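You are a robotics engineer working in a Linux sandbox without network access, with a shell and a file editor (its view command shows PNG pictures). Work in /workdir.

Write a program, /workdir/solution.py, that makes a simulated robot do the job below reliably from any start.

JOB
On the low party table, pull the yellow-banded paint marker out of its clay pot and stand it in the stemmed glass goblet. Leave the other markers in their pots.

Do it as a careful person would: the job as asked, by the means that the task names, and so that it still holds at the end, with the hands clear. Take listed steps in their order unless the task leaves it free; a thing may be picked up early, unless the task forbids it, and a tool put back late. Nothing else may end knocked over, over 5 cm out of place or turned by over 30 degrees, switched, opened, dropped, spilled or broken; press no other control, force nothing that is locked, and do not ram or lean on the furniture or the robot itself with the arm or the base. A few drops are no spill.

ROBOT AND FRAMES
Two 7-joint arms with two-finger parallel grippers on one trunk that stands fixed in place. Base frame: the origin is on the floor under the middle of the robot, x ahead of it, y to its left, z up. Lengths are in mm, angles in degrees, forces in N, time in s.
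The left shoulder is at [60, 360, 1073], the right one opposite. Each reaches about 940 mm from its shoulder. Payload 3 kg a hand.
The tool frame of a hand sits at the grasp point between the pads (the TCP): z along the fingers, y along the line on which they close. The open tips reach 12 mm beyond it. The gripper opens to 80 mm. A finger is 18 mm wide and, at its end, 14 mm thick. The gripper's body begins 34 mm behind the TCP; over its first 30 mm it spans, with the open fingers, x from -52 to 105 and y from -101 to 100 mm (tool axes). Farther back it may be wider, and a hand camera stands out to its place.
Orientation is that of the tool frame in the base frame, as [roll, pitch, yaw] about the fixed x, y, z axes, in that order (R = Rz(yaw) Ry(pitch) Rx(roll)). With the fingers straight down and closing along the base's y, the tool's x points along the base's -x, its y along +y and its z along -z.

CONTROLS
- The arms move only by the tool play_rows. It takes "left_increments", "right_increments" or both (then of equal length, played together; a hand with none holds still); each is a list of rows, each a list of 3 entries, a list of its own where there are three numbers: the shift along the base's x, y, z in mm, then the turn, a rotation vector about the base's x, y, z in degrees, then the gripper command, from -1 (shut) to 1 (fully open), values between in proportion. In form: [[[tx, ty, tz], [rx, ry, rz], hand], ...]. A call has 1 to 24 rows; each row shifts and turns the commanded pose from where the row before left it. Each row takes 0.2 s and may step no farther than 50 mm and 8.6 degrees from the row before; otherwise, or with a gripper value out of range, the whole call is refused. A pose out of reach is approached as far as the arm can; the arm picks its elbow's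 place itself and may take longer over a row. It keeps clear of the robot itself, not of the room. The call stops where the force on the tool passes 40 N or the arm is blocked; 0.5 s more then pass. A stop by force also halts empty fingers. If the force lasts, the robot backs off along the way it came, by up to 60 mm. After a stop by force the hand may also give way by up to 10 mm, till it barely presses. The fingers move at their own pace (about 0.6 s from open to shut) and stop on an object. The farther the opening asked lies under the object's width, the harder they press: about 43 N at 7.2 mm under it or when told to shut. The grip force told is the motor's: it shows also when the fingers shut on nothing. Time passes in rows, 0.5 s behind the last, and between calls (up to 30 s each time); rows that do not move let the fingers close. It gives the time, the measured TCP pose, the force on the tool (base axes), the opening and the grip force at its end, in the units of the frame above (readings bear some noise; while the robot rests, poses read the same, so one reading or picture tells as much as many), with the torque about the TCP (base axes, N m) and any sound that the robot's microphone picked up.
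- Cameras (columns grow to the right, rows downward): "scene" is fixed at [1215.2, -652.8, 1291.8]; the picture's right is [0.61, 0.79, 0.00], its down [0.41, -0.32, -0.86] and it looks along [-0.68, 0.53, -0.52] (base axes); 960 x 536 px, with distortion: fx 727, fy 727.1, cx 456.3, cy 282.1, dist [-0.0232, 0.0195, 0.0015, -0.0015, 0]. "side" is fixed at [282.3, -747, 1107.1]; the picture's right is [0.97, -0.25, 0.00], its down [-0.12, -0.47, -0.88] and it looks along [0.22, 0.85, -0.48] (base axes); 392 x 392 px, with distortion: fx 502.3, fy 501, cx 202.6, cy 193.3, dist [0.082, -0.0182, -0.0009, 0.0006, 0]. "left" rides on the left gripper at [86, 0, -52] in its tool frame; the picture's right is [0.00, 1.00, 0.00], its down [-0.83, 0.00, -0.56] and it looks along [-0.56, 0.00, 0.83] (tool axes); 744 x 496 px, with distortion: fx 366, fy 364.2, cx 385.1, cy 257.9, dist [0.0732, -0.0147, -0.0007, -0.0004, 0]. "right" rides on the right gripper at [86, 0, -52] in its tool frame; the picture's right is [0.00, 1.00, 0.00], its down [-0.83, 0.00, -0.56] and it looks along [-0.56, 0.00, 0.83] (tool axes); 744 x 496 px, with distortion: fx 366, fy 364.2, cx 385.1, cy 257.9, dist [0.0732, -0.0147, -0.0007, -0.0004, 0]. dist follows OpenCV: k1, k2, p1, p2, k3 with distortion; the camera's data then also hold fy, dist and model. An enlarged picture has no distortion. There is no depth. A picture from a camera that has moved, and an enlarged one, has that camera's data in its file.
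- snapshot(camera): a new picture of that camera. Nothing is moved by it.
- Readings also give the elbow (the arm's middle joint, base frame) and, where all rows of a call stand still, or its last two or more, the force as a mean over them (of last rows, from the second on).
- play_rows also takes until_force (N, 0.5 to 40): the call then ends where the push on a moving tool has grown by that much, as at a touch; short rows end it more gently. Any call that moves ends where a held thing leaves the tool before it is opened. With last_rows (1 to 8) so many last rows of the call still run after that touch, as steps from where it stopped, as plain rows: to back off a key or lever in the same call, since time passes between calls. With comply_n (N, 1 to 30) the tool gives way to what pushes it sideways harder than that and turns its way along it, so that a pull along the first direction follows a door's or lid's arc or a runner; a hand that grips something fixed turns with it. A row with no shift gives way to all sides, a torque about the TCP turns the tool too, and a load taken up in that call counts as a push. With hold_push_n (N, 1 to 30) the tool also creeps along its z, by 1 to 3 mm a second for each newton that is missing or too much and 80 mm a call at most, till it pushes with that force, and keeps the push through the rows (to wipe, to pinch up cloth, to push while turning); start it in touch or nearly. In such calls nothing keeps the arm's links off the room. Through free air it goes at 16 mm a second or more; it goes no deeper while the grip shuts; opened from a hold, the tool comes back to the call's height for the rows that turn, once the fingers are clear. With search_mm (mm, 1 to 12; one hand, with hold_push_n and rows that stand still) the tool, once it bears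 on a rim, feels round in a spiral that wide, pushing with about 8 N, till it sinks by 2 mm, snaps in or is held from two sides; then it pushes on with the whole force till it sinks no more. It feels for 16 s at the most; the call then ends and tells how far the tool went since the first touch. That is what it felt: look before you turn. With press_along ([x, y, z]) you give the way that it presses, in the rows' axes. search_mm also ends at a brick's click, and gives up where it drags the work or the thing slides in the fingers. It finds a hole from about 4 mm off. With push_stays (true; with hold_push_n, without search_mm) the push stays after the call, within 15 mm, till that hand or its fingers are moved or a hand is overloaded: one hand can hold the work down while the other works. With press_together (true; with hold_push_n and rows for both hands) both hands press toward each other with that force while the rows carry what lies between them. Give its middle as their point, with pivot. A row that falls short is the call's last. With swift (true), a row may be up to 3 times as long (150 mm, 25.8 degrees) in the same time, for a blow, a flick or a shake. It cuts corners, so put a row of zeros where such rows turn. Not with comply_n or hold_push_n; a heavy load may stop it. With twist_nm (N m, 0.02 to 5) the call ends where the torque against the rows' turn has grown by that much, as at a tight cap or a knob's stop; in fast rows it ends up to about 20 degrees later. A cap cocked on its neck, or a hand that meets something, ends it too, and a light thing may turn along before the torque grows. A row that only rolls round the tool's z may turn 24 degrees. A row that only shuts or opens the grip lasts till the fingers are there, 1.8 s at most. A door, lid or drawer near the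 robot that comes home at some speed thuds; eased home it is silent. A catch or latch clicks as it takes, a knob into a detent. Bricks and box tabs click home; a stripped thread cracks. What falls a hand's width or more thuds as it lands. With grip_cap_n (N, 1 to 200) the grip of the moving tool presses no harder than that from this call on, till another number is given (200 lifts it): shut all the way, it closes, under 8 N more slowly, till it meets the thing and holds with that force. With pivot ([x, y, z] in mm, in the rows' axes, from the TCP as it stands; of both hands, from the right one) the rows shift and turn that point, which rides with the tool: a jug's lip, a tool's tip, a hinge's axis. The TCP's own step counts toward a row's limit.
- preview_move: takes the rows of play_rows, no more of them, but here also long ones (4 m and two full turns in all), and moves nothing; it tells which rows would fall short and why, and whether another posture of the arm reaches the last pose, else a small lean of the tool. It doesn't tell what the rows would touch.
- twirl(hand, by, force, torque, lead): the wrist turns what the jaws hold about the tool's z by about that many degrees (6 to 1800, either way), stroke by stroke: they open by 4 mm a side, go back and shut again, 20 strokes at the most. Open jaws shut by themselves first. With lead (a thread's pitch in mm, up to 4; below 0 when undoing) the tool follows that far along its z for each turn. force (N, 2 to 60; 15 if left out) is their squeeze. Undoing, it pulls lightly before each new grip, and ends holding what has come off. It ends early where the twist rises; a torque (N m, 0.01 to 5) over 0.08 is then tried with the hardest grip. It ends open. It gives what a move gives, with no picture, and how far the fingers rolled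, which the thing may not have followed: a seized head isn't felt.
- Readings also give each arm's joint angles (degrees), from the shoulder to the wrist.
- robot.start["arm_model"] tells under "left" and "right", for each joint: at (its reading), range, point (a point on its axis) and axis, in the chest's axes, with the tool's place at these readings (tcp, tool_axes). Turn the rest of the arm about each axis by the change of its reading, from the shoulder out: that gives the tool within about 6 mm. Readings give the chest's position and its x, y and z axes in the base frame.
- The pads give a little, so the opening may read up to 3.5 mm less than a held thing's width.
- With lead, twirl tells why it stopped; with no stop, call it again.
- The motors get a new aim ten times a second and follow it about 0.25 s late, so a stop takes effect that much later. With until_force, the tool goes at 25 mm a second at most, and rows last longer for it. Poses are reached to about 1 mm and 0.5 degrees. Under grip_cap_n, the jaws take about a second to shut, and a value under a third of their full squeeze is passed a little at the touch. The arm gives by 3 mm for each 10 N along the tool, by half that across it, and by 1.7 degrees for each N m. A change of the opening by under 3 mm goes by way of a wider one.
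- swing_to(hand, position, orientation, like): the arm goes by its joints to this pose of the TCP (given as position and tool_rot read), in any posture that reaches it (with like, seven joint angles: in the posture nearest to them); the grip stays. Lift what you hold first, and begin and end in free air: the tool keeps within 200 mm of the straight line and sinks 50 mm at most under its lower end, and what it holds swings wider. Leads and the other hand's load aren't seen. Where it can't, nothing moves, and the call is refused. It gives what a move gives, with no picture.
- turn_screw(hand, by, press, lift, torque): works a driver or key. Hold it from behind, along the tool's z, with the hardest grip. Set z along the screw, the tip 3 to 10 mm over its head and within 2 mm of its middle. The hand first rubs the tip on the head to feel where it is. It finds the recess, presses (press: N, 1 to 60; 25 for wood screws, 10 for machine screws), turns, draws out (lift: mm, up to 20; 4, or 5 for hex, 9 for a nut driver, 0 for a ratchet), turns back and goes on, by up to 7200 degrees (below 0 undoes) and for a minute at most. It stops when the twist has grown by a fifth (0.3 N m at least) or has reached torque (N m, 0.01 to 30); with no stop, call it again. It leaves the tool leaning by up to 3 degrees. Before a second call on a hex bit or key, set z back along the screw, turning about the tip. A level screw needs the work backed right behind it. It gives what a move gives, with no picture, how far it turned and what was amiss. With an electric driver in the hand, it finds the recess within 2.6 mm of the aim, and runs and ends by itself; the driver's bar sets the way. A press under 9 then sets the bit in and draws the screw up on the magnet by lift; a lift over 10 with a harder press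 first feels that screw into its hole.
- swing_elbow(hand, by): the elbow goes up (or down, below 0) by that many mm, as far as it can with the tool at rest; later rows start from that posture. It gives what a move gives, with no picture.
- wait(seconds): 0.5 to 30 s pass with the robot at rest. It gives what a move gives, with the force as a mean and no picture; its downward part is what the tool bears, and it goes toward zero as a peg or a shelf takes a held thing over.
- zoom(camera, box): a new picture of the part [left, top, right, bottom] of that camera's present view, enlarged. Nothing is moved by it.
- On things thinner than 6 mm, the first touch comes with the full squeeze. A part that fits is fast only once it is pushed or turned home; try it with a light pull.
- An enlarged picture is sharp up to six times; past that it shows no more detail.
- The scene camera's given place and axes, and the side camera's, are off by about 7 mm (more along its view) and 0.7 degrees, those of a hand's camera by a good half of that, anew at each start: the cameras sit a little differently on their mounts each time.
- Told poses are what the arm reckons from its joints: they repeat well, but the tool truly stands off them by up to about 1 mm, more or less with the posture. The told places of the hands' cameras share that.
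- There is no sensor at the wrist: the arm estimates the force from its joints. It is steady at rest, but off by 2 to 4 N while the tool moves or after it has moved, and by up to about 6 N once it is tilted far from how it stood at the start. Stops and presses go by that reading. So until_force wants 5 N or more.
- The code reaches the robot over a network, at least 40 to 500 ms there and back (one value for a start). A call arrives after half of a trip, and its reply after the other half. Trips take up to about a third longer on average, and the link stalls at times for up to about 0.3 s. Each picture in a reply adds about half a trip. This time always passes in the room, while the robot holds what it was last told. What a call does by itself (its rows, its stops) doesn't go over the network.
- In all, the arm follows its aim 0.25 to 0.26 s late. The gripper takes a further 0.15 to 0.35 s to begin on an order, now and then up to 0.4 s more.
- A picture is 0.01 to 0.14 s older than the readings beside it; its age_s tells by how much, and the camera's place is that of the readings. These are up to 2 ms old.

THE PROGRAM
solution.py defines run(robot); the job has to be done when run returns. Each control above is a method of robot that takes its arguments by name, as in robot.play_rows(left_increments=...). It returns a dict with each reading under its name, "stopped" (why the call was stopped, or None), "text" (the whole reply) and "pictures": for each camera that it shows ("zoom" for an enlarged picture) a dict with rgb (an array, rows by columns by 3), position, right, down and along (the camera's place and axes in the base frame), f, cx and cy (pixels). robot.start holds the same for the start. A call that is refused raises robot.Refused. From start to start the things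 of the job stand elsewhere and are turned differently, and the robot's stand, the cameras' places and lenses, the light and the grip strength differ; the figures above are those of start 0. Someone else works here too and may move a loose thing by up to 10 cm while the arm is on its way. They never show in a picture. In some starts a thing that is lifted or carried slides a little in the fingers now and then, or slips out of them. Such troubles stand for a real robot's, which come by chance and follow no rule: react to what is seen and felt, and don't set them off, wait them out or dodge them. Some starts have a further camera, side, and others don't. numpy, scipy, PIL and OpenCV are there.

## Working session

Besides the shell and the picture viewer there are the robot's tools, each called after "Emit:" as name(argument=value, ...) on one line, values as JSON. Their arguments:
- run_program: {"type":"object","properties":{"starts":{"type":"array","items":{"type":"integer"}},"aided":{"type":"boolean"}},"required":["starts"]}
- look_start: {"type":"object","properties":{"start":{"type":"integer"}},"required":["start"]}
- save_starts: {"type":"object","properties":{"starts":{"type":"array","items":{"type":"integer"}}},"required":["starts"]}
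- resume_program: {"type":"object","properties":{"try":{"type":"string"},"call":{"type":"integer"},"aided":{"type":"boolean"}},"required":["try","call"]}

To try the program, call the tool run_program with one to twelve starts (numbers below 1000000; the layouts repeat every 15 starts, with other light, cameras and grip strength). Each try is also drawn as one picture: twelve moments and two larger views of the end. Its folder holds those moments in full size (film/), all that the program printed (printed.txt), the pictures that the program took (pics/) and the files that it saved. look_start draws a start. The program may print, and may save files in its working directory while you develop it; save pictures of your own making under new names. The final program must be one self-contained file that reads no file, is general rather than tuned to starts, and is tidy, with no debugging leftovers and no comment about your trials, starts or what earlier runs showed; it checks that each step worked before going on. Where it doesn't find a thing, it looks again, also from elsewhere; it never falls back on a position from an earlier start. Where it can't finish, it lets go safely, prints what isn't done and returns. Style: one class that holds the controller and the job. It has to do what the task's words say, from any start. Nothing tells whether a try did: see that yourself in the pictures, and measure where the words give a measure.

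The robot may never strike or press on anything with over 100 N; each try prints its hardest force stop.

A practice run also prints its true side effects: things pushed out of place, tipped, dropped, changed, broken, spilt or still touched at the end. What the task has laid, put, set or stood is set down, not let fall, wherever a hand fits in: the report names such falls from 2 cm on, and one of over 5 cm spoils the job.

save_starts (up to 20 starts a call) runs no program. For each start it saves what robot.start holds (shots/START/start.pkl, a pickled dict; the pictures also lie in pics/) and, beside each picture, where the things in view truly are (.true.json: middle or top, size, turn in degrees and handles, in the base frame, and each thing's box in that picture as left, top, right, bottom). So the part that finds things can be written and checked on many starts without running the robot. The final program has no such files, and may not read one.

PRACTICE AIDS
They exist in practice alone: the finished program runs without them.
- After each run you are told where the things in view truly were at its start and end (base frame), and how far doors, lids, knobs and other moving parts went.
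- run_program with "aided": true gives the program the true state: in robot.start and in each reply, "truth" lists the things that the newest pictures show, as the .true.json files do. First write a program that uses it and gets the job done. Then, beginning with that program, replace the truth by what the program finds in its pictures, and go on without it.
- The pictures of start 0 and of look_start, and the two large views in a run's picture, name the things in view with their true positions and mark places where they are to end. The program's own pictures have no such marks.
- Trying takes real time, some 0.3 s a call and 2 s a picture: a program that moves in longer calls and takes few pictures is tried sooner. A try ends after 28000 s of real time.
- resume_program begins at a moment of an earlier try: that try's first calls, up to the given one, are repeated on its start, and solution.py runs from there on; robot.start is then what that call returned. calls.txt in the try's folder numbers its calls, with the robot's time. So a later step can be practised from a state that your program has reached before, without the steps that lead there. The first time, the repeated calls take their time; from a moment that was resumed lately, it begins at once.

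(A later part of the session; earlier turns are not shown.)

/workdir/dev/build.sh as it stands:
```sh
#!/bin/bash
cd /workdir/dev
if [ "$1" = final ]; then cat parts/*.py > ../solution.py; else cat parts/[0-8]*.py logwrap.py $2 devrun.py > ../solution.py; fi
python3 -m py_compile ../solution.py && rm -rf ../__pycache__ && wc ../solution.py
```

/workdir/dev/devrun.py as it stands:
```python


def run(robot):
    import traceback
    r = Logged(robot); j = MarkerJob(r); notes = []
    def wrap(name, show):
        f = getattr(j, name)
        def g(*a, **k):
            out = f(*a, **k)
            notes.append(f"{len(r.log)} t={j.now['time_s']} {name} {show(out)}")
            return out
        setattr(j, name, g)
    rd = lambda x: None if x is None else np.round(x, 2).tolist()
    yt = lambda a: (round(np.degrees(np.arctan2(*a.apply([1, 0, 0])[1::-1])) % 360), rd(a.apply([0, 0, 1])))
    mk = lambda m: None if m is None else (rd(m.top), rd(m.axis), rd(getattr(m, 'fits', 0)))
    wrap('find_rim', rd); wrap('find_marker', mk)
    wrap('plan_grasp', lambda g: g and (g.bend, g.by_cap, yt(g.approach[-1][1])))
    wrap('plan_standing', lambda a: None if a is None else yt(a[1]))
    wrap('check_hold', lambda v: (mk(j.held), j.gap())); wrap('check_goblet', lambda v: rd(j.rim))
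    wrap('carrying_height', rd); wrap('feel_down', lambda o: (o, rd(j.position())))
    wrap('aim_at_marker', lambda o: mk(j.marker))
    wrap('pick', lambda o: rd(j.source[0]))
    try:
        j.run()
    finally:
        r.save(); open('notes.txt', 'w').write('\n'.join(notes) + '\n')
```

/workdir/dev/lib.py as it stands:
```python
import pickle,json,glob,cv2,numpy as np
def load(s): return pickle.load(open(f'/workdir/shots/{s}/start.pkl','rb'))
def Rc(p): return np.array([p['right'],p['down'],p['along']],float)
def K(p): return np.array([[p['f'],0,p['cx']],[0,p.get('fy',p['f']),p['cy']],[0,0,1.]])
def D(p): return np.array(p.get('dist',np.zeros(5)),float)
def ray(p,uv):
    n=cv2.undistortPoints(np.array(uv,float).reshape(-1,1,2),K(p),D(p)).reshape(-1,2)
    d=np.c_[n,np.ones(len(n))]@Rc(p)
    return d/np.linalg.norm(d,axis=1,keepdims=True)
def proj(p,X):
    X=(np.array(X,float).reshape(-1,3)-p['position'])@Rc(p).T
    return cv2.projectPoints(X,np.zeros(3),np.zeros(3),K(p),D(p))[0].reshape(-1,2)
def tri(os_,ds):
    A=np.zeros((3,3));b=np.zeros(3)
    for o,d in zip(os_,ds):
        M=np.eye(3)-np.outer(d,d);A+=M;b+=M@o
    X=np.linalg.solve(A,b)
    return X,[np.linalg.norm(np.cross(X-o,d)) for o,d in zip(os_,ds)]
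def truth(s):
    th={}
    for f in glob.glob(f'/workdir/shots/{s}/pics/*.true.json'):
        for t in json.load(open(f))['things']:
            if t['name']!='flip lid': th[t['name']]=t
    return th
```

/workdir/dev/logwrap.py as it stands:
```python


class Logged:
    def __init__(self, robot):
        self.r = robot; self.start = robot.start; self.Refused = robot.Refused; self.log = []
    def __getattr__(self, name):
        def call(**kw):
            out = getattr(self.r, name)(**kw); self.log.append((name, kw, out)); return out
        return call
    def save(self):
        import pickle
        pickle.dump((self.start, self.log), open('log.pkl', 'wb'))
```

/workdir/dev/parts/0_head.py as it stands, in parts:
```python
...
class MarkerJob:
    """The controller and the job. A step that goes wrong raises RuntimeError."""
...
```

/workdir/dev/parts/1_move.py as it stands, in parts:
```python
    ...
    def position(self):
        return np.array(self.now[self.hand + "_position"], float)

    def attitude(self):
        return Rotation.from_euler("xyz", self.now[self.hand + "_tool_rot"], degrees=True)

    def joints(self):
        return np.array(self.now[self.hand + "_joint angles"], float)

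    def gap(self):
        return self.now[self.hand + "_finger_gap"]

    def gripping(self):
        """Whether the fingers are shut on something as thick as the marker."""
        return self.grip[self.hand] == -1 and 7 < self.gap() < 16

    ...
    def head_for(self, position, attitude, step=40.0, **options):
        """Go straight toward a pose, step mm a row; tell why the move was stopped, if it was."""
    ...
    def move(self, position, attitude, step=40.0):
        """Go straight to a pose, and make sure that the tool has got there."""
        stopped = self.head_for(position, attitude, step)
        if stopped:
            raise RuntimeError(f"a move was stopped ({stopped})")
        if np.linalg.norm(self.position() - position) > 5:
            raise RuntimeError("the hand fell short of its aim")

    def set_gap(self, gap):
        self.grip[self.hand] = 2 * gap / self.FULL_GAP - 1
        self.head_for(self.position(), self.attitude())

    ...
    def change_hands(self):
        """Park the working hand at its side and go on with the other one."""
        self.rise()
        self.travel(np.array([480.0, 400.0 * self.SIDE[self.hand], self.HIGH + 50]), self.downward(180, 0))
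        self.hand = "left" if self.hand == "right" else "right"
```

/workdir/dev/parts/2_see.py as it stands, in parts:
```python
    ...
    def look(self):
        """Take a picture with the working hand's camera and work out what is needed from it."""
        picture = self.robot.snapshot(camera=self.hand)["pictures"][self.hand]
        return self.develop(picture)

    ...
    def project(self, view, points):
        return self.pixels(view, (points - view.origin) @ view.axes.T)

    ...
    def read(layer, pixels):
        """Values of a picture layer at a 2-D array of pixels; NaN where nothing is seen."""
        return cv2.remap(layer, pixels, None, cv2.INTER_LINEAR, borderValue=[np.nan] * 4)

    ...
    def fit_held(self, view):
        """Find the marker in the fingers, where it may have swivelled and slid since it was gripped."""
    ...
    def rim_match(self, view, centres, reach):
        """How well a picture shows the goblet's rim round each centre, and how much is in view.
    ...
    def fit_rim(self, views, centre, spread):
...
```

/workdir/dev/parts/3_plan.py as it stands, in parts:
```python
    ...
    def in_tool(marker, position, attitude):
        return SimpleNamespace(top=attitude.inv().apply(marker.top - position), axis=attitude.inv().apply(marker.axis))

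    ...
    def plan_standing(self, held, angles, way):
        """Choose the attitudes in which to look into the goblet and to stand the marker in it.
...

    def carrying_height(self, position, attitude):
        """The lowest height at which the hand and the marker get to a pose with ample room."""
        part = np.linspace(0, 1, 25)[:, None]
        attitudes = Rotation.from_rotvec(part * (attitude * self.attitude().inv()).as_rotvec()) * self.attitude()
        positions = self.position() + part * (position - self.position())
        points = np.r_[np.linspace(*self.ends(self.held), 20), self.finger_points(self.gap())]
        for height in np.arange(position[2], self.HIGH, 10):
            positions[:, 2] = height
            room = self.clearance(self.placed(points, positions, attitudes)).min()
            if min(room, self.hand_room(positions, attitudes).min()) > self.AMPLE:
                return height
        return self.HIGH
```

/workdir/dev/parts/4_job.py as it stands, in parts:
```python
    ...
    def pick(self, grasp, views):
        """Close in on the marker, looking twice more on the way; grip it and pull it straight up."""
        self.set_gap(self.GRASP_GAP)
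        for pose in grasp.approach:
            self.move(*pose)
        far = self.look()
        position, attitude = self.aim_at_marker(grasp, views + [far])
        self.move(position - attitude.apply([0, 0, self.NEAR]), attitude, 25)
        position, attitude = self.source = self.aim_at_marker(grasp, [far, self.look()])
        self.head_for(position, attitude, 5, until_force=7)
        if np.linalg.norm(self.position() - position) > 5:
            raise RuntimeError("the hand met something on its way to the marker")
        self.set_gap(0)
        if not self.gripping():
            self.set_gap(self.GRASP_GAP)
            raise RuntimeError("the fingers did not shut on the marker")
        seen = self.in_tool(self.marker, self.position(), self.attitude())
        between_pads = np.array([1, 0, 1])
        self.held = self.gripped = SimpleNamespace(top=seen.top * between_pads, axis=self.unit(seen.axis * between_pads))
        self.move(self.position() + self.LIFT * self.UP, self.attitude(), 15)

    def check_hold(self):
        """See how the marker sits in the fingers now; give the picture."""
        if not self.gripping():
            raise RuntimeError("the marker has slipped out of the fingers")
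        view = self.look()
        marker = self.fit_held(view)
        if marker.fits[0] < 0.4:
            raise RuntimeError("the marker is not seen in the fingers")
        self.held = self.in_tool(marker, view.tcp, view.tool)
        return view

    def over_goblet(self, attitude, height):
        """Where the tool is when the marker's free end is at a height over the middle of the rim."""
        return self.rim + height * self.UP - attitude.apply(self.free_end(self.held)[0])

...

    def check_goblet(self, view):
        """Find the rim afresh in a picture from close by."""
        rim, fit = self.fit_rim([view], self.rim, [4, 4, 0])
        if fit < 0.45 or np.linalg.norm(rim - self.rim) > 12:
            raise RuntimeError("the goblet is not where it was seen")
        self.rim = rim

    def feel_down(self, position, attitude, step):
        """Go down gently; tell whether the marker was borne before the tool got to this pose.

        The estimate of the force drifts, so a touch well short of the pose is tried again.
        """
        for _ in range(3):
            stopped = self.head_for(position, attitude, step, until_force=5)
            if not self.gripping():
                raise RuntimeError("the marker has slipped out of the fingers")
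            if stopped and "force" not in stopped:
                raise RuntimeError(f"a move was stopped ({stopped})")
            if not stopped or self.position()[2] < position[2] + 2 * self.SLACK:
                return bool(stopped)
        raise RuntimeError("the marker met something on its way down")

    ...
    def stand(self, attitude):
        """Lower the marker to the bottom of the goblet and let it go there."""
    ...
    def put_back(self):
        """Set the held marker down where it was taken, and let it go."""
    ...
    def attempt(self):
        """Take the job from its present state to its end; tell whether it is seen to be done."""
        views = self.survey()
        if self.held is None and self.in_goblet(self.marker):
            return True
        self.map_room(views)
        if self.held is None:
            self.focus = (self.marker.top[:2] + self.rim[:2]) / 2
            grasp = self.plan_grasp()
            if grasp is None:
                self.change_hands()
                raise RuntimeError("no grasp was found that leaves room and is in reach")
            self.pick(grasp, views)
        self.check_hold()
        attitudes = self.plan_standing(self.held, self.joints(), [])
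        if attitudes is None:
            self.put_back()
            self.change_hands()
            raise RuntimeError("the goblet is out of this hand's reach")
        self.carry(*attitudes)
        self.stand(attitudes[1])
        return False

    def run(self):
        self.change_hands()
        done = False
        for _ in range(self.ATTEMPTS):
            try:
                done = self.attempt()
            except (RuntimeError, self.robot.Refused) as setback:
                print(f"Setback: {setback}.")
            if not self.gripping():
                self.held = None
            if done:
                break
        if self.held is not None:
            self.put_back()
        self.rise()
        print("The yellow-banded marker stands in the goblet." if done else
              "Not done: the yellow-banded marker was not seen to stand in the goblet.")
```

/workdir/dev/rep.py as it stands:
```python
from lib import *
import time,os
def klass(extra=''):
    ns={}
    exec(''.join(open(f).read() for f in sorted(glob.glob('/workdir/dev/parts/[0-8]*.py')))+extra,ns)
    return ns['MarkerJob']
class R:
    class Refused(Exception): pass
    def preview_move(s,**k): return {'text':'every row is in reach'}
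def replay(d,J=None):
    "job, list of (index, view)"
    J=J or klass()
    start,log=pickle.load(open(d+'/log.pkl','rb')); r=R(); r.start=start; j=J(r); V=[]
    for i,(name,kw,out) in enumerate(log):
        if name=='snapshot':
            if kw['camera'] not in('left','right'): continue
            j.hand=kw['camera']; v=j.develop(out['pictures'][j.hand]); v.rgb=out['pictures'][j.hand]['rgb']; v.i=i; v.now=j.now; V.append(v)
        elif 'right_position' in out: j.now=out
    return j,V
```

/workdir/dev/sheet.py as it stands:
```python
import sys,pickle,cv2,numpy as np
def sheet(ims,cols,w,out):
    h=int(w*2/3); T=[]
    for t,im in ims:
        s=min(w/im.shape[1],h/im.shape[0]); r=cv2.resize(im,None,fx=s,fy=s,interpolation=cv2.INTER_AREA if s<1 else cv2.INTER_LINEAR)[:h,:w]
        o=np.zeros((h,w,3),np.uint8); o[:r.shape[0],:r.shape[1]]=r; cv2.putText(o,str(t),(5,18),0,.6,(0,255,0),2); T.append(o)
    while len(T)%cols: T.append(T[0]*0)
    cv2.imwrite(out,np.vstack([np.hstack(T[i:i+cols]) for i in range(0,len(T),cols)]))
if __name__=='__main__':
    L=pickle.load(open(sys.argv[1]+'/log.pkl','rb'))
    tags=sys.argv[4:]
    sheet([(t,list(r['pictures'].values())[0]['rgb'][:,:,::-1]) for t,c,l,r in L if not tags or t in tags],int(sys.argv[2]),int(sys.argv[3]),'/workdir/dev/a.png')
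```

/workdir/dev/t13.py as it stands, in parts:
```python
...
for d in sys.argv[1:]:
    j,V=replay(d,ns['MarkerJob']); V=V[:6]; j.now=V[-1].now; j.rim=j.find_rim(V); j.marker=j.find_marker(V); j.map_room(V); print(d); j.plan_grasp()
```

```bash
cd /workdir/dev; cat > t14.py <<'EOF'
from rep import *
from sheet import sheet
import sys,re
ims=[]
for d in sorted(glob.glob('/workdir/runs/00[789]_*')):
    j,V=replay(d)
    notes=open(d+'/notes.txt').read().split('\n')
    rim=None; k=0
    for l in notes:
        if not l: continue
        n=int(l.split()[0])
        if 'find_rim' in l and '[' in l: rim=np.array(eval(l[l.index('['):]))
        if 'carrying_height' in l: k=1; continue
        if k and 'check_hold' in l:
            k=0
            v=[v for v in V if v.i==n-1][0]
            c,fit=j.fit_rim([v],rim,[4,4,0])
            c2,fit2=j.fit_rim([v],rim,[4,4,3])
            print(d[-14:],n,np.round(c-rim,1),round(fit,2),np.round(c2-rim,1),round(fit2,2),np.round(j.mount['right'],1),np.round(j.rim_match(v,c[None],2.0),2).ravel())
            if '2011' in d or '1005' in d:
                im=v.rgb[:,:,::-1].copy()
                a=np.linspace(0,2*np.pi,30)
                for cc,col in((rim,(0,0,255)),(c,(0,255,0))):
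                    for p in j.project(v,cc+j.RIM_RADIUS*np.c_[np.cos(a),np.sin(a),0*a]): cv2.circle(im,tuple(int(x) for x in p),1,col,-1)
                ims.append((d[-6:],im))
sheet(ims,2,744,'a.png')
EOF
python3 t14.py
```

```text
s/007_start101 39 [-1.9  2.8 -0. ] 0.44 [ 2.7 -0.1  4.7] 0.57 [3.  1.5 1.9 0.1] [0.24 0.55]
s/007_start101 63 [2.9 2.7 0. ] 0.73 [-0.6  0.4  4.1] 0.76 [3.  1.5 1.9 0.1] [0.45 0.62]
s/007_start112 49 [-1.2  0.1  0. ] 0.74 [-1.  -0.4  0.6] 0.75 [ 0.4 -2.   1.4 -0.1] [0.43 0.58]
s/008_start100 40 [-0.4  0.6 -0. ] 0.64 [ 0.6 -1.1  3.6] 0.69 [ 0.6  4.6 10.   0.2] [0.64 1.  ]
s/008_start100 68 [ 0.1  1.6 -0. ] 0.67 [-0.2 -0.8  4.4] 0.75 [ 0.6  4.6 10.   0.2] [0.67 1.  ]
s/008_start203 40 [ 1.5  1.1 -0. ] 0.65 [ 3.  -0.7  5.1] 0.65 [ 1.   0.9  7.5 -0.5] [0.65 1.  ]
s/008_start317 40 [-0.7 -0.1  0. ] 0.66 [ 0.5 -1.4  4.7] 0.66 [ 0.9 -4.  -1.8 -0.3] [0.66 1.  ]
s/008_start428 40 [-1.1 -0.6  0. ] 0.61 [-0.5 -1.8  2.4] 0.63 [-1.1  0.1 -8.6 -0.3] [0.61 1.  ]
s/008_start549 40 [-1.8  1.8 -0. ] 0.52 [ 2.1 -3.9  7.8] 0.73 [-3.1 -1.4 -6.3  0.2] [0.52 1.  ]
s/008_start664 40 [-1.6  4.7  0. ] 0.69 [0.1 3.9 4.3] 0.77 [-1.1  3.9  5.7 -0.1] [0.69 1.  ]
/009_start1005 40 [-0.8 -0.7  0. ] 0.56 [ 1.1 -1.8  5.6] 0.73 [-3.2 -0.5 -1.7 -0. ] [0.56 1.  ]
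/009_start2011 40 [ 4.4 -3.1 -0. ] 0.42 [ 5.4 -3.5  5.1] 0.61 [ 4.  -0.2  0.1 -0.7] [0.42 1.  ]
/009_start2011 63 [2.1 2.8 0. ] 0.74 [0.5 4.5 5.2] 0.81 [ 4.  -0.2  0.1 -0.7] [0.74 1.  ]
/009_start3027 40 [ 1.6 -1.4 -0. ] 0.65 [ 3.5 -2.7  4.2] 0.68 [ 2.7  1.4  1.6 -0.4] [0.65 1.  ]
/009_start4033 40 [1.2 1.3 0. ] 0.54 [ 4.1 -2.4  5.2] 0.73 [ 0.7 -2.3 -1.5  0.2] [0.54 1.  ]
/009_start5049 40 [-0.3  3.8 -0. ] 0.54 [ 0.9 -2.1  6.1] 0.77 [ 2.2 -0.   0.6 -0. ] [0.54 1.  ]
/009_start6052 40 [ 2.7 -0.6  0. ] 0.77 [ 3.1 -2.9  4.3] 0.77 [-1.   3.3 -0.2  0.3] [0.77 1.  ]
/009_start7068 40 [-0.6  0.6  0. ] 0.69 [ 1.1 -1.1  4.6] 0.72 [ 0.7 -5.1 -4.4  0.4] [0.69 1.  ]
/009_start8074 40 [1.7 0.6 0. ] 0.7 [ 2.5 -3.1  5.1] 0.79 [-1.1 -0.1  1.6  0.1] [0.7 1. ]
```

View /workdir/dev/a.png

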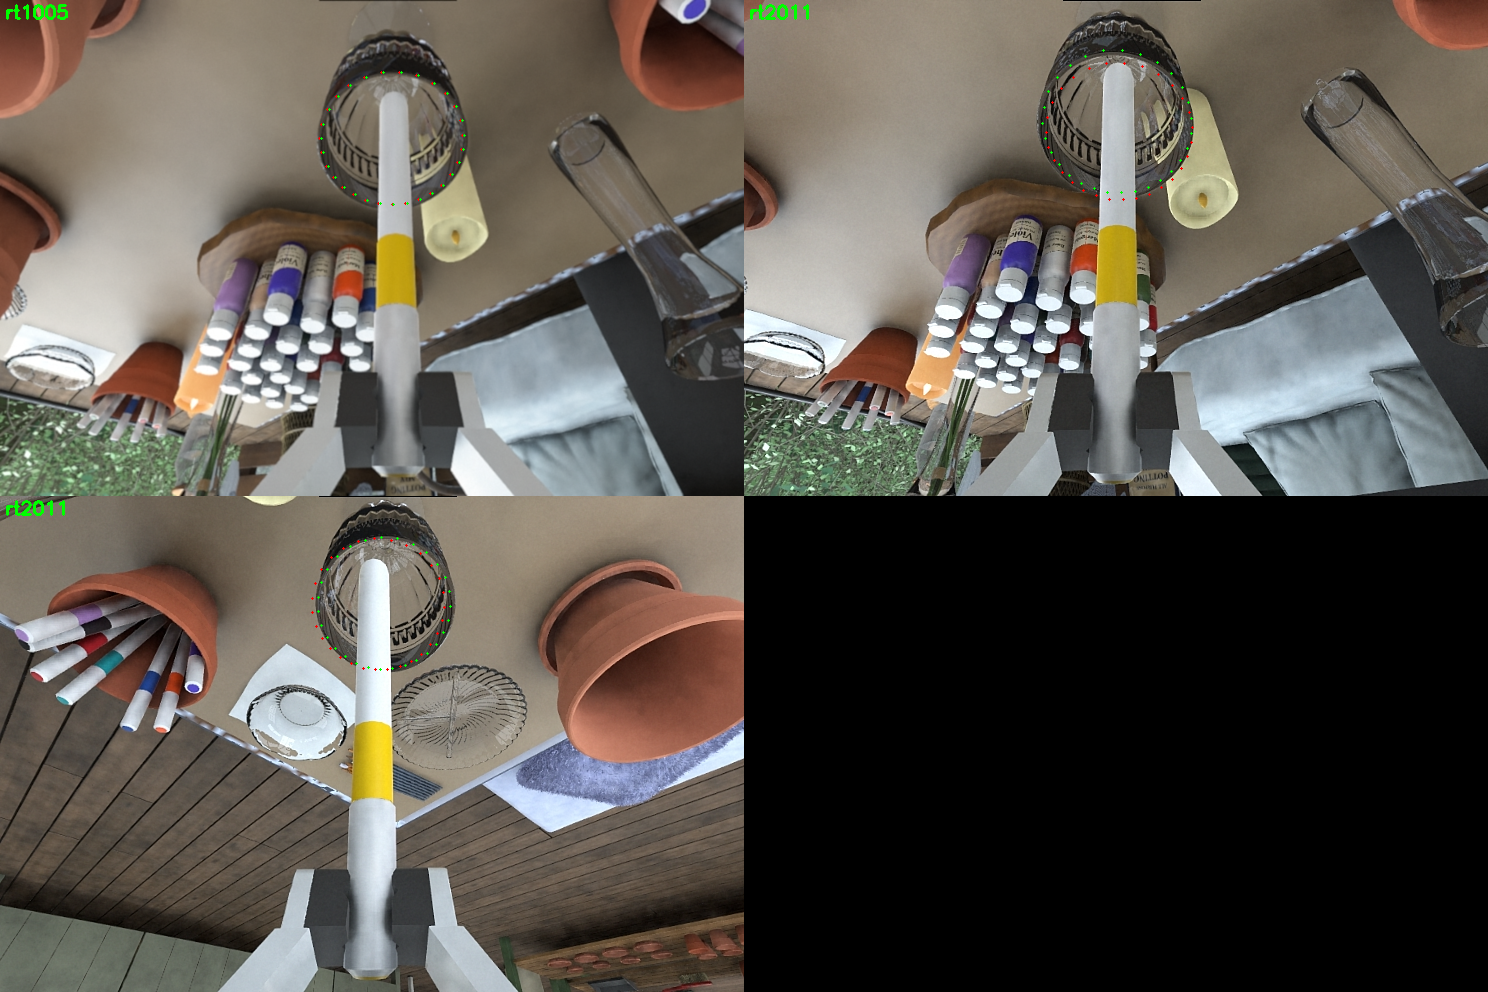

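```bash
cd /workdir/dev; cat > t15.py <<'EOF'
from rep import *
import sys,re
rng=np.random.default_rng(1)
res=[]
for d in sorted(glob.glob('/workdir/runs/00[89]_*')):
    j,V=replay(d)
    notes=open(d+'/notes.txt').read().split('\n')
    rim=None; k=0
    for l in notes:
        if not l: continue
        n=int(l.split()[0])
        if 'find_rim' in l and '[' in l: rim=np.array(eval(l[l.index('['):]))
        if 'carrying_height' in l: k=1; continue
        if k and 'check_hold' in l:
            k=0
            v=[v for v in V if v.i==n-1][0]
            def chk(r0):
                c,fit=j.fit_rim([v],r0+[0,0,3],[4,4,3])
                dz=c[2]-r0[2]
                c=v.origin+(c-v.origin)*(r0[2]-v.origin[2])/(c[2]-v.origin[2])
                return c,fit,dz
            c0,f0,dz=chk(rim)
            print(d[-9:],np.round(c0-rim,1),round(f0,2),round(dz,1))
            for _ in range(40):
                a=rng.uniform(0,6.28); r=rng.uniform(8,100)
                r0=rim+r*np.array([np.cos(a),np.sin(a),0])
                c,f,dz=chk(r0)
                res.append((r,np.linalg.norm(c-r0),np.linalg.norm(c-c0),f,dz))
res=np.array(res)
bad=res[res[:,2]>6]
print(np.round(bad[np.argsort(-bad[:,3])][:15],2))
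EOF
python3 t15.py
```

```text
_start100 [-0.2  0.5  0. ] 0.69 3.6
_start100 [-0.2  1.1  0. ] 0.75 4.5
_start203 [1.1 1.2 0. ] 0.65 5.1
_start317 [-1.2  0.3  0. ] 0.66 4.7
_start428 [-1.1 -0.8  0. ] 0.63 2.5
_start549 [-0.3 -0.2  0. ] 0.73 7.8
_start664 [-1.7  4.5  0. ] 0.77 4.4
start1005 [-1.3  0.4  0. ] 0.73 5.7
start2011 [ 3.6 -1.5  0. ] 0.61 5.0
start2011 [2.2 2.8 0. ] 0.81 5.1
start3027 [ 1.5 -1.6  0. ] 0.68 4.3
start4033 [ 2.1 -0.3  0. ] 0.73 5.3
start5049 [0.1 1.1 0. ] 0.78 6.2
start6052 [ 2.5 -0.7  0. ] 0.77 4.2
start7068 [-0.9  0.9  0. ] 0.72 4.7
start8074 [ 1.7 -0.4  0. ] 0.79 5.1
[[ 86.16  14.36  91.68   0.37   7.08]
 [ 78.99  19.95  91.67   0.37   7.31]
 [ 74.24  21.7   91.66   0.37   7.37]
 [ 63.72  19.02  77.54   0.36 -11.12]
 [ 87.32  29.85 103.     0.34   7.68]
 [ 95.96  28.22 103.1    0.34   7.86]
 [ 86.94  17.33  70.15   0.32   3.92]
 [ 91.97  10.32  86.49   0.32  -3.08]
 [ 83.85   7.55  87.5    0.32   6.21]
 [ 95.97  17.04  79.74   0.31  -1.76]
 [ 62.26  21.78  80.1    0.31   4.94]
 [ 22.92  14.94  30.93   0.3    3.51]
 [ 91.34  17.91  77.63   0.3   -7.27]
 [ 75.38  12.55  80.41   0.3   -0.57]
 [ 34.24  16.03  30.96   0.3    3.43]]
```

```bash
cd /workdir/dev; cat > t16.py <<'EOF'
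import pickle,glob,sys,numpy as np
for d in sorted(glob.glob('/workdir/runs/'+sys.argv[1])):
    _,log=pickle.load(open(d+'/log.pkl','rb'))
    print(d[14:],[(i,k.get('until_force'),o['right_position'][2],o['stopped'][:17],o['right_ft_force']) for i,(n,k,o) in enumerate(log) if n=='play_rows' and o['stopped']])
EOF
python3 t16.py '00[789]*'; cat t13.py; cat t8.py
```

```text
007_start100 []
007_start101 [(67, 5, 599.6, 'stopped in row 10', [-0.5, 2.3, 1.1])]
007_start112 [(53, 5, 589.2, 'stopped in row 12', [0.6, 0.5, 3.0])]
008_start100 [(73, 5, 591.2, 'stopped in row 15', [2.1, -2.6, 6.9])]
008_start203 [(45, 5, 587.9, 'stopped in row 15', [-0.5, -1.8, -0.7])]
008_start317 [(45, 5, 589.0, 'stopped in row 16', [2.7, 1.3, -1.6])]
008_start428 [(45, 5, 589.8, 'stopped in row 17', [-0.7, 0.8, 0.3])]
008_start549 [(45, 5, 589.0, 'stopped in row 14', [0.7, 1.8, -0.3])]
008_start664 [(45, 5, 590.7, 'stopped in row 14', [0.5, -0.6, -0.6])]
009_start1005 [(44, 5, 590.0, 'stopped in row 14', [0.2, 3.3, -0.1])]
009_start2011 [(67, 5, 589.2, 'stopped in row 16', [-1.8, 0.6, -1.7])]
009_start3027 [(44, 5, 588.1, 'stopped in row 14', [-2.1, -2.1, 1.0])]
009_start4033 [(44, 5, 589.6, 'stopped in row 14', [0.6, -1.5, 1.1])]
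009_start5049 [(44, 5, 587.7, 'stopped in row 13', [0.1, -0.5, 0.7])]
009_start6052 [(44, 5, 589.4, 'stopped in row 16', [-0.5, 1.1, 1.4])]
009_start7068 [(44, 5, 589.2, 'stopped in row 16', [-0.3, -2.1, -0.3])]
009_start8074 [(43, 5, 589.3, 'stopped in row 15', [0.4, -1.3, 0.3])]
from rep import *
import rep,sys
src=''.join(open(f).read() for f in sorted(glob.glob('/workdir/dev/parts/[0-8]*.py')))
src=src.replace("        return [number for number in np.argsort(risk)","""        for n in np.argsort(risk)[:4]:
            a=path[-1][1][n]; print(round(np.degrees(np.arctan2(*a.apply([1, 0, 0])[1::-1])) % 360), round(np.degrees(np.arccos(-a.apply([0, 0, 1])[2]))), least[:,n].round(), cost[n].round(1), risk[n].round(1), end=' | ')
        print()
        return [number for number in np.argsort(risk)""")
ns={}; exec(src,ns)
for d in sys.argv[1:]:
    j,V=replay(d,ns['MarkerJob']); V=V[:6]; j.now=V[-1].now; j.rim=j.find_rim(V); j.marker=j.find_marker(V); j.map_room(V); print(d); j.plan_grasp()
from rep import *
import sys
yt = lambda a: (round(np.degrees(np.arctan2(*a.apply([1, 0, 0])[1::-1])) % 360), a.apply([0, 0, 1]).round(2))
for d in sys.argv[1:]:
    j,V=replay(d); W=V; V=V[:6]; j.now=V[-1].now; j.rim=j.find_rim(V)
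    f0=j.fit_marker; seen=[]
    j.fit_marker=lambda *a:(seen.append(f0(*a)),seen[-1])[1]
    j.marker=j.find_marker(V); j.fit_marker=f0
    for m in seen: print('  ',m.top.round(),np.round(m.fits,2))
    j.map_room(V); t1=time.time()
    p0=j.plan_standing; j.plan_standing=lambda *a:(seen.append(p0(*a)),seen[-1])[1]
    g=j.plan_grasp(); print(d,round(time.time()-t1,1),g.bend,yt(g.approach[-1][1]),yt(seen[-1][1]))
    if len(W)>6: print('close',np.round(j.fit_marker([W[6]],j.marker.top,j.marker.axis,3).fits,2))
    if len(W)>12 and '100' not in d:
        seen=[]; j.fit_marker=lambda *a:(seen.append(f0(*a)),seen[-1])[1]; j.find_marker(W[-6:])
        for m in seen: print('  end',m.top.round(),np.round(m.fits,2))
```

```bash
cd /workdir/dev; sed 's/^ns={}; exec(src,ns)/src=src.replace("GRIP_DEPTH = 11.0","GRIP_DEPTH = "+os.environ["GD"]); ns={}; exec(src,ns)/; s/np.argsort(risk)\[:4\]/np.argsort(risk)[:2]/' t13.py > t17.py; for g in 11 17; do (GD=$g python3 t17.py ../runs/009_start{1005,2011,3027,4033,5049,6052} > /tmp/gd$g.txt 2>&1 &) ; done; sleep 150; cat /tmp/gd11.txt /tmp/gd17.txt
```

```text
../runs/009_start1005
325 16 [16. 54. 11. 31.] 1.6 12.7 | 324 21 [19. 58. 10. 30.] 2.9 13.0 | 
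315 29 [ 28. 140.   8.  20.] 2.4 10.9 | 330 29 [ 28. 140.   8.  17.] 2.3 10.9 | 
../runs/009_start2011
330 23 [17. 62. 10. 30.] 3.6 14.6 | 329 28 [22. 67. 10. 28.] 5.7 15.2 | 
315 34 [ 25. 137.   7.  16.] 2.5 12.0 | 300 34 [ 25. 126.   7.  20.] 2.7 12.2 | 
../runs/009_start3027
331 23 [19. 61. 11. 29.] 3.5 13.5 | 322 17 [14. 54. 10. 31.] 1.6 13.8 | 
330 34 [ 25. 137.   7.  14.] 2.3 12.0 | 315 34 [ 25. 137.   7.  18.] 2.5 12.0 | 
../runs/009_start4033
325 17 [15. 57.  9. 29.] 1.6 14.0 | 333 23 [18. 60. 10. 26.] 3.5 14.3 | 
315 29 [ 28. 140.   8.  14.] 2.4 11.1 | 300 29 [ 28. 140.   8.  18.] 2.6 11.1 | 
../runs/009_start5049
278 11 [13. 32. 17. 29.] 0.8 14.0 | 315 14 [13. 32. 12. 29.] 1.2 15.0 | 
285 29 [ 28. 116.   8.  20.] 2.3 11.0 | 300 29 [ 28. 140.   8.  18.] 2.5 11.1 | 
../runs/009_start6052
323 21 [17. 64. 10. 21.] 3.0 13.9 | 324 17 [14. 59. 10. 23.] 1.6 14.2 | 
285 34 [ 25. 121.   7.   9.] 2.8 13.0 | 270 34 [25. 93.  7. 12.] 3.0 13.2 | 
../runs/009_start1005
0 31 [18. 58. 13. 24.] 5.5 15.6 | 352 24 [14. 51.  9. 28.] 3.1 15.6 | 
360 26 [ 23. 132.   3.  12.] 2.3 16.9 | 345 26 [ 23. 132.   3.  15.] 2.5 17.0 | 
../runs/009_start2011
340 26 [15. 56.  8. 28.] 4.1 16.9 | 330 23 [18. 56.  5. 29.] 3.6 17.5 | 
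330 26 [ 23. 132.   3.  15.] 2.3 16.8 | 315 26 [ 23. 132.   3.  19.] 2.6 17.0 | 
../runs/009_start3027
331 23 [20. 55.  7. 28.] 3.5 14.9 | 332 19 [15. 50.  6. 30.] 2.0 15.8 | 
330 26 [ 23. 132.   3.  19.] 2.2 16.6 | 345 26 [ 23. 132.   3.  17.] 2.3 16.7 | 
../runs/009_start4033
342 26 [16. 53.  9. 24.] 4.1 15.9 | 333 23 [19. 55.  6. 25.] 3.5 16.1 | 
330 26 [ 23. 132.   3.  12.] 2.4 17.1 | 315 26 [ 23. 132.   3.  15.] 2.6 17.1 | 
../runs/009_start5049
278 11 [11. 27. 11. 29.] 0.8 16.8 | 288 11 [10. 32.  9. 29.] 0.8 17.7 | 
285 21 [26. 77.  4. 21.] 2.2 14.8 | 300 21 [26. 92.  4. 20.] 2.4 14.8 | 
../runs/009_start6052
333 19 [14. 54.  8. 20.] 2.0 15.4 | 323 21 [16. 58.  6. 20.] 3.0 16.2 | 
285 21 [ 26. 105.   4.   9.] 2.9 15.8 | 270 21 [26. 89.  4. 12.] 3.2 16.0 | 
```

```bash
cd /workdir/dev; cp -r parts parts_v1; python3 - <<'EOF'
p='parts/4_job.py'; s=open(p).read()
old=s[s.index('    def check_hold(self):'):s.index('    def over_goblet(')]
new='''    def shows_hold(self, view):
        """Whether a picture shows the marker in the fingers; if it does, note how it sits there."""
        marker = self.fit_held(view)
        if marker.fits[0] > 0.4:
            self.held = self.in_tool(marker, view.tcp, view.tool)
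        return marker.fits[0] > 0.4

    def check_hold(self):
        """Make sure that the marker is still in the fingers; give the picture."""
        if not self.gripping():
            raise RuntimeError("the marker has slipped out of the fingers")
        view = self.look()
        if not self.shows_hold(view):
            raise RuntimeError("the marker is not seen in the fingers")
        return view

'''
s=s.replace(old,new)
old=s[s.index('    def check_goblet('):s.index('    def feel_down(')]
new='''    def check_goblet(self, view):
        """Find the rim afresh in a picture from close by, which tells its direction but not its height."""
        rim, fit = self.fit_rim([view], self.rim + 3 * self.UP, [4, 4, 3])
        sight = rim - view.origin
        rim = view.origin + sight * (self.rim[2] - view.origin[2]) / sight[2]
        if fit < 0.47 or np.linalg.norm(rim - self.rim) > 12:
            raise RuntimeError("the goblet is not where it was seen")
        self.rim = rim

'''
s=s.replace(old,new)
s=s.replace("        for _ in range(3):\n            stopped = self.head_for(position, attitude, step, until_force=5)","        for _ in range(2):\n            stopped = self.head_for(position, attitude, step, until_force=5)")
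s=s.replace("""        self.move(self.position() + self.LIFT * self.UP, self.attitude(), 15)
""","""        self.move(self.position() + self.LIFT * self.UP, self.attitude(), 15)
        self.check_hold()
""")
old=s[s.index('            self.pick(grasp, views)\n'):]
new='''            self.pick(grasp, views)
        elif not any(self.shows_hold(view) for view in reversed(views)):
            self.put_back()
            raise RuntimeError("what the fingers held was not seen to be the yellow-banded marker")
        attitudes = self.plan_standing(self.held, self.joints(), [])
        if attitudes is None:
            self.put_back()
            self.change_hands()
            raise RuntimeError("the goblet is out of this hand's reach")
        self.carry(*attitudes)
        self.stand(attitudes[1])
        return False

    def guarded(self, step):
        """Carry out a step and give its result; if it goes wrong, say so and give None."""
        try:
            return step()
        except (RuntimeError, self.robot.Refused) as setback:
            print(f"Setback: {setback}.")
            return None
        finally:
            if not self.gripping():
                self.held = None

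    def run(self):
        self.guarded(self.change_hands)
        done = any(self.guarded(self.attempt) for _ in range(self.ATTEMPTS))
        if self.held is not None:
            self.guarded(self.put_back)
        if self.held is not None:
            self.guarded(self.let_go)
        self.guarded(self.rise)
        print("The yellow-banded marker stands in the goblet." if done else
              "Not done: the yellow-banded marker was not seen to stand in the goblet.")
'''
s=s.replace(old,new)
open(p,'w').write(s)
p='devrun.py'; s=open(p).read()
s=s.replace("r = Logged(robot); j = MarkerJob(r); notes = []","r = Logged(robot); j = globals().get('Hooked', MarkerJob)(r); notes = []")
s=s.replace("wrap('check_hold', lambda v: (mk(j.held), j.gap()));","wrap('fit_held', lambda m: rd(m.fits)); wrap('shows_hold', lambda v: (mk(j.held), j.gap()));")
open(p,'w').write(s)
EOF
cat > hook_drop.py <<'EOF'


class Hooked(MarkerJob):
    "development only: lets the marker fall once, part of the way to the goblet"
    dropped = False
    def carry(self, looking, attitude):
        if not self.dropped:
            self.dropped = True
            f = 0.35 + 0.3 * (self.robot.start["right_position"][0] * 7.3 % 1)
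            aim = self.over_goblet(attitude, self.HOVER)
            p = self.position() + f * (aim - self.position())
            self.move(p, self.attitude(), 25)
            print('test drop at', p.round(), round(f, 2))
            self.set_gap(20); self.set_gap(0)
        super().carry(looking, attitude)
EOF
./build.sh dev hook_drop.py
```

```text
  858  5218 46081 ../solution.py
```

Emit:
run_program(starts=[0,1,2])

```text
start 0: the program ran to its end; ended at 222 s after 181 calls; force stops 0; side effects: none; picture: runs/010_start0/film.png
truly, at the start (base frame, mm): yellow-banded paint marker middle [461.0, -115.0, 474.0], turned 89.0 degrees; glass goblet middle [587.0, 28.0, 490.0], turned -29.0 degrees; flip lid middle [473.0, 207.0, 548.0], turned to -0.0 degrees (shut 0.0, open 150.0); flip lid middle [525.0, 253.0, 548.0], turned to -0.0 degrees (shut 0.0, open 150.0); flip lid middle [490.0, 239.0, 548.0], turned to -0.0 degrees (shut 0.0, open 150.0); flip lid middle [437.0, 211.0, 548.0], turned to -0.0 degrees (shut 0.0, open 150.0); flip lid middle [524.0, 291.0, 548.0], turned to -0.0 degrees (shut 0.0, open 150.0); flip lid middle [457.0, 268.0, 548.0], turned to -0.0 degrees (shut 0.0, open 150.0); flip lid middle [429.0, 247.0, 548.0], turned to -0.0 degrees (shut 0.0, open 150.0); flip lid middle [483.0, 294.0, 548.0], turned to -0.0 degrees (shut 0.0, open 150.0); flip lid middle [400.0, 205.0, 548.0], turned to -0.0 degrees (shut 0.0, open 150.0); flip lid middle [551.0, 319.0, 548.0], turned to -0.0 degrees (shut 0.0, open 150.0); flip lid middle [510.0, 330.0, 548.0], turned to -0.0 degrees (shut 0.0, open 150.0); flip lid middle [386.0, 235.0, 548.0], turned to -0.0 degrees (shut 0.0, open 150.0); flip lid middle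 [398.0, 267.0, 548.0], turned to -0.0 degrees (shut 0.0, open 150.0); flip lid middle [442.0, 313.0, 548.0], turned to -0.0 degrees (shut 0.0, open 150.0)
truly, at the end (base frame, mm): yellow-banded paint marker middle [436.0, -32.0, 405.0], turned 36.0 degrees; glass goblet middle [587.0, 28.0, 490.0], turned -29.0 degrees; carnation posy middle [408.0, 593.0, 603.0], turned 90.0 degrees; flip lid middle [471.0, 390.0, 548.0], turned to -0.0 degrees (shut 0.0, open 150.0); flip lid middle [475.0, 434.0, 548.0], turned to -0.0 degrees (shut 0.0, open 150.0); flip lid middle [501.0, 366.0, 548.0], turned to -0.0 degrees (shut 0.0, open 150.0); flip lid middle [523.0, 403.0, 548.0], turned to -0.0 degrees (shut 0.0, open 150.0); flip lid middle [433.0, 406.0, 548.0], turned to -0.0 degrees (shut 0.0, open 150.0); flip lid middle [447.0, 362.0, 548.0], turned to -0.0 degrees (shut 0.0, open 150.0); flip lid middle [474.0, 342.0, 548.0], turned to -0.0 degrees (shut 0.0, open 150.0); flip lid middle [442.0, 440.0, 548.0], turned to -0.0 degrees (shut 0.0, open 150.0); flip lid middle [416.0, 376.0, 548.0], turned to -0.0 degrees (shut 0.0, open 150.0); flip lid middle [540.0, 357.0, 548.0], turned to -0.0 degrees (shut 0.0, open 150.0); flip lid middle [510.0, 330.0, 548.0], turned to -0.0 degrees (shut 0.0, open 150.0); flip lid middle [409.0, 434.0, 548.0], turned to -0.0 degrees (shut 0.0, open 150.0); flip lid middle [442.0, 313.0, 548.0], turned to -0.0 degrees (shut 0.0, open 150.0)
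truly, parts that move: flip lid turns from 0 (shut) to 150 (open) degrees: -0 at the start, -0 to -0 on the way, -0 at the end; flip lid turns from 0 (shut) to 150 (open) degrees: -0 at the start, -0 to -0 on the way, -0 at the end; flip lid turns from 0 (shut) to 150 (open) degrees: -0 at the start, -0 to -0 on the way, -0 at the end; flip lid turns from 0 (shut) to 150 (open) degrees: -0 at the start, -0 to -0 on the way, -0 at the end; flip lid turns from 0 (shut) to 150 (open) degrees: -0 at the start, -0 to -0 on the way, -0 at the end; flip lid turns from 0 (shut) to 150 (open) degrees: -0 at the start, -0 to -0 on the way, -0 at the end; flip lid turns from 0 (shut) to 150 (open) degrees: -0 at the start, -0 to -0 on the way, -0 at the end; flip lid turns from 0 (shut) to 150 (open) degrees: -0 at the start, -0 to -0 on the way, -0 at the end
test drop at [513. -51. 717.] 0.41
Setback: the marker has slipped out of the fingers.
Setback: no grasp was found that leaves room and is in reach.
Setback: no grasp was found that leaves room and is in reach.
Setback: no grasp was found that leaves room and is in reach.
Setback: no grasp was found that leaves room and is in reach.
Setback: no grasp was found that leaves room and is in reach.
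Setback: no grasp was found that leaves room and is in reach.
Not done: the yellow-banded marker was not seen to stand in the goblet.

start 1: the program ran to its end; ended at 224 s after 181 calls; force stops 0; side effects: none; picture: runs/010_start1/film.png
truly, at the start (base frame, mm): yellow-banded paint marker middle [461.0, -65.0, 474.0], turned 89.0 degrees; glass goblet middle [574.0, 104.0, 490.0], turned -96.0 degrees; flip lid middle [473.0, 257.0, 548.0], turned to -0.0 degrees (shut 0.0, open 150.0); flip lid middle [490.0, 289.0, 548.0], turned to -0.0 degrees (shut 0.0, open 150.0); flip lid middle [525.0, 303.0, 548.0], turned to -0.0 degrees (shut 0.0, open 150.0); flip lid middle [437.0, 261.0, 548.0], turned to -0.0 degrees (shut 0.0, open 150.0); flip lid middle [400.0, 255.0, 548.0], turned to -0.0 degrees (shut 0.0, open 150.0); flip lid middle [524.0, 341.0, 548.0], turned to -0.0 degrees (shut 0.0, open 150.0); flip lid middle [428.0, 297.0, 548.0], turned to -0.0 degrees (shut 0.0, open 150.0); flip lid middle [457.0, 318.0, 548.0], turned to -0.0 degrees (shut 0.0, open 150.0); flip lid middle [483.0, 344.0, 548.0], turned to -0.0 degrees (shut 0.0, open 150.0); flip lid middle [386.0, 286.0, 548.0], turned to -0.0 degrees (shut 0.0, open 150.0); flip lid middle [551.0, 369.0, 548.0], turned to -0.0 degrees (shut 0.0, open 150.0); flip lid middle [398.0, 318.0, 548.0], turned to -0.0 degrees (shut 0.0, open 150.0); flip lid middle [510.0, 380.0, 548.0], turned to -0.0 degrees (shut 0.0, open 150.0); flip lid middle [442.0, 363.0, 548.0], turned to -0.0 degrees (shut 0.0, open 150.0)
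truly, at the end (base frame, mm): yellow-banded paint marker middle [430.0, 40.0, 405.0], turned -101.0 degrees; glass goblet middle [574.0, 104.0, 490.0], turned -96.0 degrees; carnation posy middle [407.0, 643.0, 603.0], turned 90.0 degrees; flip lid middle [474.0, 392.0, 548.0], turned to -0.0 degrees (shut 0.0, open 150.0); flip lid middle [500.0, 417.0, 548.0], turned to -0.0 degrees (shut 0.0, open 150.0); flip lid middle [510.0, 380.0, 548.0], turned to -0.0 degrees (shut 0.0, open 150.0); flip lid middle [447.0, 413.0, 548.0], turned to -0.0 degrees (shut 0.0, open 150.0); flip lid middle [471.0, 440.0, 548.0], turned to -0.0 degrees (shut 0.0, open 150.0); flip lid middle [442.0, 363.0, 548.0], turned to -0.0 degrees (shut 0.0, open 150.0); flip lid middle [483.0, 344.0, 548.0], turned to -0.0 degrees (shut 0.0, open 150.0); flip lid middle [540.0, 408.0, 548.0], turned to -0.0 degrees (shut 0.0, open 150.0); flip lid middle [523.0, 453.0, 548.0], turned to -0.0 degrees (shut 0.0, open 150.0); flip lid middle [416.0, 426.0, 548.0], turned to -0.0 degrees (shut 0.0, open 150.0); flip lid middle [433.0, 456.0, 548.0], turned to -0.0 degrees (shut 0.0, open 150.0); flip lid middle [524.0, 341.0, 548.0], turned to -0.0 degrees (shut 0.0, open 150.0); flip lid middle [551.0, 369.0, 548.0], turned to -0.0 degrees (shut 0.0, open 150.0)
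truly, parts that move: flip lid turns from 0 (shut) to 150 (open) degrees: -0 at the start, -0 to -0 on the way, -0 at the end; flip lid turns from 0 (shut) to 150 (open) degrees: -0 at the start, -0 to -0 on the way, -0 at the end; flip lid turns from 0 (shut) to 150 (open) degrees: -0 at the start, -0 to -0 on the way, -0 at the end; flip lid turns from 0 (shut) to 150 (open) degrees: -0 at the start, -0 to -0 on the way, -0 at the end; flip lid turns from 0 (shut) to 150 (open) degrees: -0 at the start, -0 to -0 on the way, -0 at the end; flip lid turns from 0 (shut) to 150 (open) degrees: -0 at the start, -0 to -0 on the way, -0 at the end; flip lid turns from 0 (shut) to 150 (open) degrees: -0 at the start, -0 to -0 on the way, -0 at the end; flip lid turns from 0 (shut) to 150 (open) degrees: -0 at the start, -0 to -0 on the way, -0 at the end
test drop at [501.   4. 715.] 0.37
Setback: the marker has slipped out of the fingers.
Setback: no grasp was found that leaves room and is in reach.
Setback: no grasp was found that leaves room and is in reach.
Setback: no grasp was found that leaves room and is in reach.
Setback: no grasp was found that leaves room and is in reach.
Setback: no grasp was found that leaves room and is in reach.
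Setback: no grasp was found that leaves room and is in reach.
Not done: the yellow-banded marker was not seen to stand in the goblet.

start 2: the program ran to its end; ended at 224 s after 181 calls; force stops 0; side effects: none; picture: runs/010_start2/film.png
truly, at the start (base frame, mm): yellow-banded paint marker middle [511.0, -114.0, 474.0], turned 89.0 degrees; glass goblet middle [621.0, 52.0, 490.0], turned 5.0 degrees; flip lid middle [575.0, 253.0, 548.0], turned to -0.0 degrees (shut 0.0, open 150.0); flip lid middle [540.0, 239.0, 548.0], turned to -0.0 degrees (shut 0.0, open 150.0); flip lid middle [523.0, 207.0, 548.0], turned to -0.0 degrees (shut 0.0, open 150.0); flip lid middle [574.0, 291.0, 548.0], turned to -0.0 degrees (shut 0.0, open 150.0); flip lid middle [507.0, 268.0, 548.0], turned to -0.0 degrees (shut 0.0, open 150.0); flip lid middle [533.0, 294.0, 548.0], turned to -0.0 degrees (shut 0.0, open 150.0); flip lid middle [487.0, 211.0, 548.0], turned to -0.0 degrees (shut 0.0, open 150.0); flip lid middle [479.0, 247.0, 548.0], turned to -0.0 degrees (shut 0.0, open 150.0); flip lid middle [601.0, 319.0, 548.0], turned to -0.0 degrees (shut 0.0, open 150.0); flip lid middle [560.0, 330.0, 548.0], turned to -0.0 degrees (shut 0.0, open 150.0); flip lid middle [492.0, 313.0, 548.0], turned to -0.0 degrees (shut 0.0, open 150.0); flip lid middle [450.0, 205.0, 548.0], turned to -0.0 degrees (shut 0.0, open 150.0); flip lid middle [524.0, 342.0, 548.0], turned to -0.0 degrees (shut 0.0, open 150.0); flip lid middle [448.0, 268.0, 548.0], turned to -0.0 degrees (shut 0.0, open 150.0)
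truly, at the end (base frame, mm): yellow-banded paint marker middle [540.0, -32.0, 405.0], turned -34.0 degrees; glass goblet middle [621.0, 52.0, 490.0], turned 5.0 degrees; carnation posy middle [457.0, 593.0, 603.0], turned 90.0 degrees; flip lid middle [483.0, 406.0, 548.0], turned to -0.0 degrees (shut 0.0, open 150.0); flip lid middle [466.0, 376.0, 548.0], turned to -0.0 degrees (shut 0.0, open 150.0); flip lid middle [458.0, 434.0, 548.0], turned to -0.0 degrees (shut 0.0, open 150.0); flip lid middle [497.0, 363.0, 548.0], turned to -0.0 degrees (shut 0.0, open 150.0); flip lid middle [492.0, 441.0, 548.0], turned to -0.0 degrees (shut 0.0, open 150.0); flip lid middle [521.0, 390.0, 548.0], turned to -0.0 degrees (shut 0.0, open 150.0); flip lid middle [433.0, 386.0, 548.0], turned to -0.0 degrees (shut 0.0, open 150.0); flip lid middle [428.0, 419.0, 548.0], turned to -0.0 degrees (shut 0.0, open 150.0); flip lid middle [525.0, 434.0, 548.0], turned to -0.0 degrees (shut 0.0, open 150.0); flip lid middle [524.0, 342.0, 548.0], turned to -0.0 degrees (shut 0.0, open 150.0); flip lid middle [416.0, 357.0, 548.0], turned to -0.0 degrees (shut 0.0, open 150.0); flip lid middle [550.0, 367.0, 548.0], turned to -0.0 degrees (shut 0.0, open 150.0); flip lid middle [400.0, 393.0, 548.0], turned to -0.0 degrees (shut 0.0, open 150.0)
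truly, parts that move: flip lid turns from 0 (shut) to 150 (open) degrees: -0 at the start, -0 to -0 on the way, -0 at the end; flip lid turns from 0 (shut) to 150 (open) degrees: -0 at the start, -0 to -0 on the way, -0 at the end; flip lid turns from 0 (shut) to 150 (open) degrees: -0 at the start, -0 to -0 on the way, -0 at the end; flip lid turns from 0 (shut) to 150 (open) degrees: -0 at the start, -0 to -0 on the way, -0 at the end; flip lid turns from 0 (shut) to 150 (open) degrees: -0 at the start, -0 to -0 on the way, -0 at the end; flip lid turns from 0 (shut) to 150 (open) degrees: -0 at the start, -0 to -0 on the way, -0 at the end; flip lid turns from 0 (shut) to 150 (open) degrees: -0 at the start, -0 to -0 on the way, -0 at the end; flip lid turns from 0 (shut) to 150 (open) degrees: -0 at the start, -0 to -0 on the way, -0 at the end
test drop at [576. -17. 721.] 0.57
Setback: the marker has slipped out of the fingers.
Setback: no grasp was found that leaves room and is in reach.
Setback: no grasp was found that leaves room and is in reach.
Setback: no grasp was found that leaves room and is in reach.
Setback: no grasp was found that leaves room and is in reach.
Setback: no grasp was found that leaves room and is in reach.
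Setback: no grasp was found that leaves room and is in reach.
Not done: the yellow-banded marker was not seen to stand in the goblet.
```

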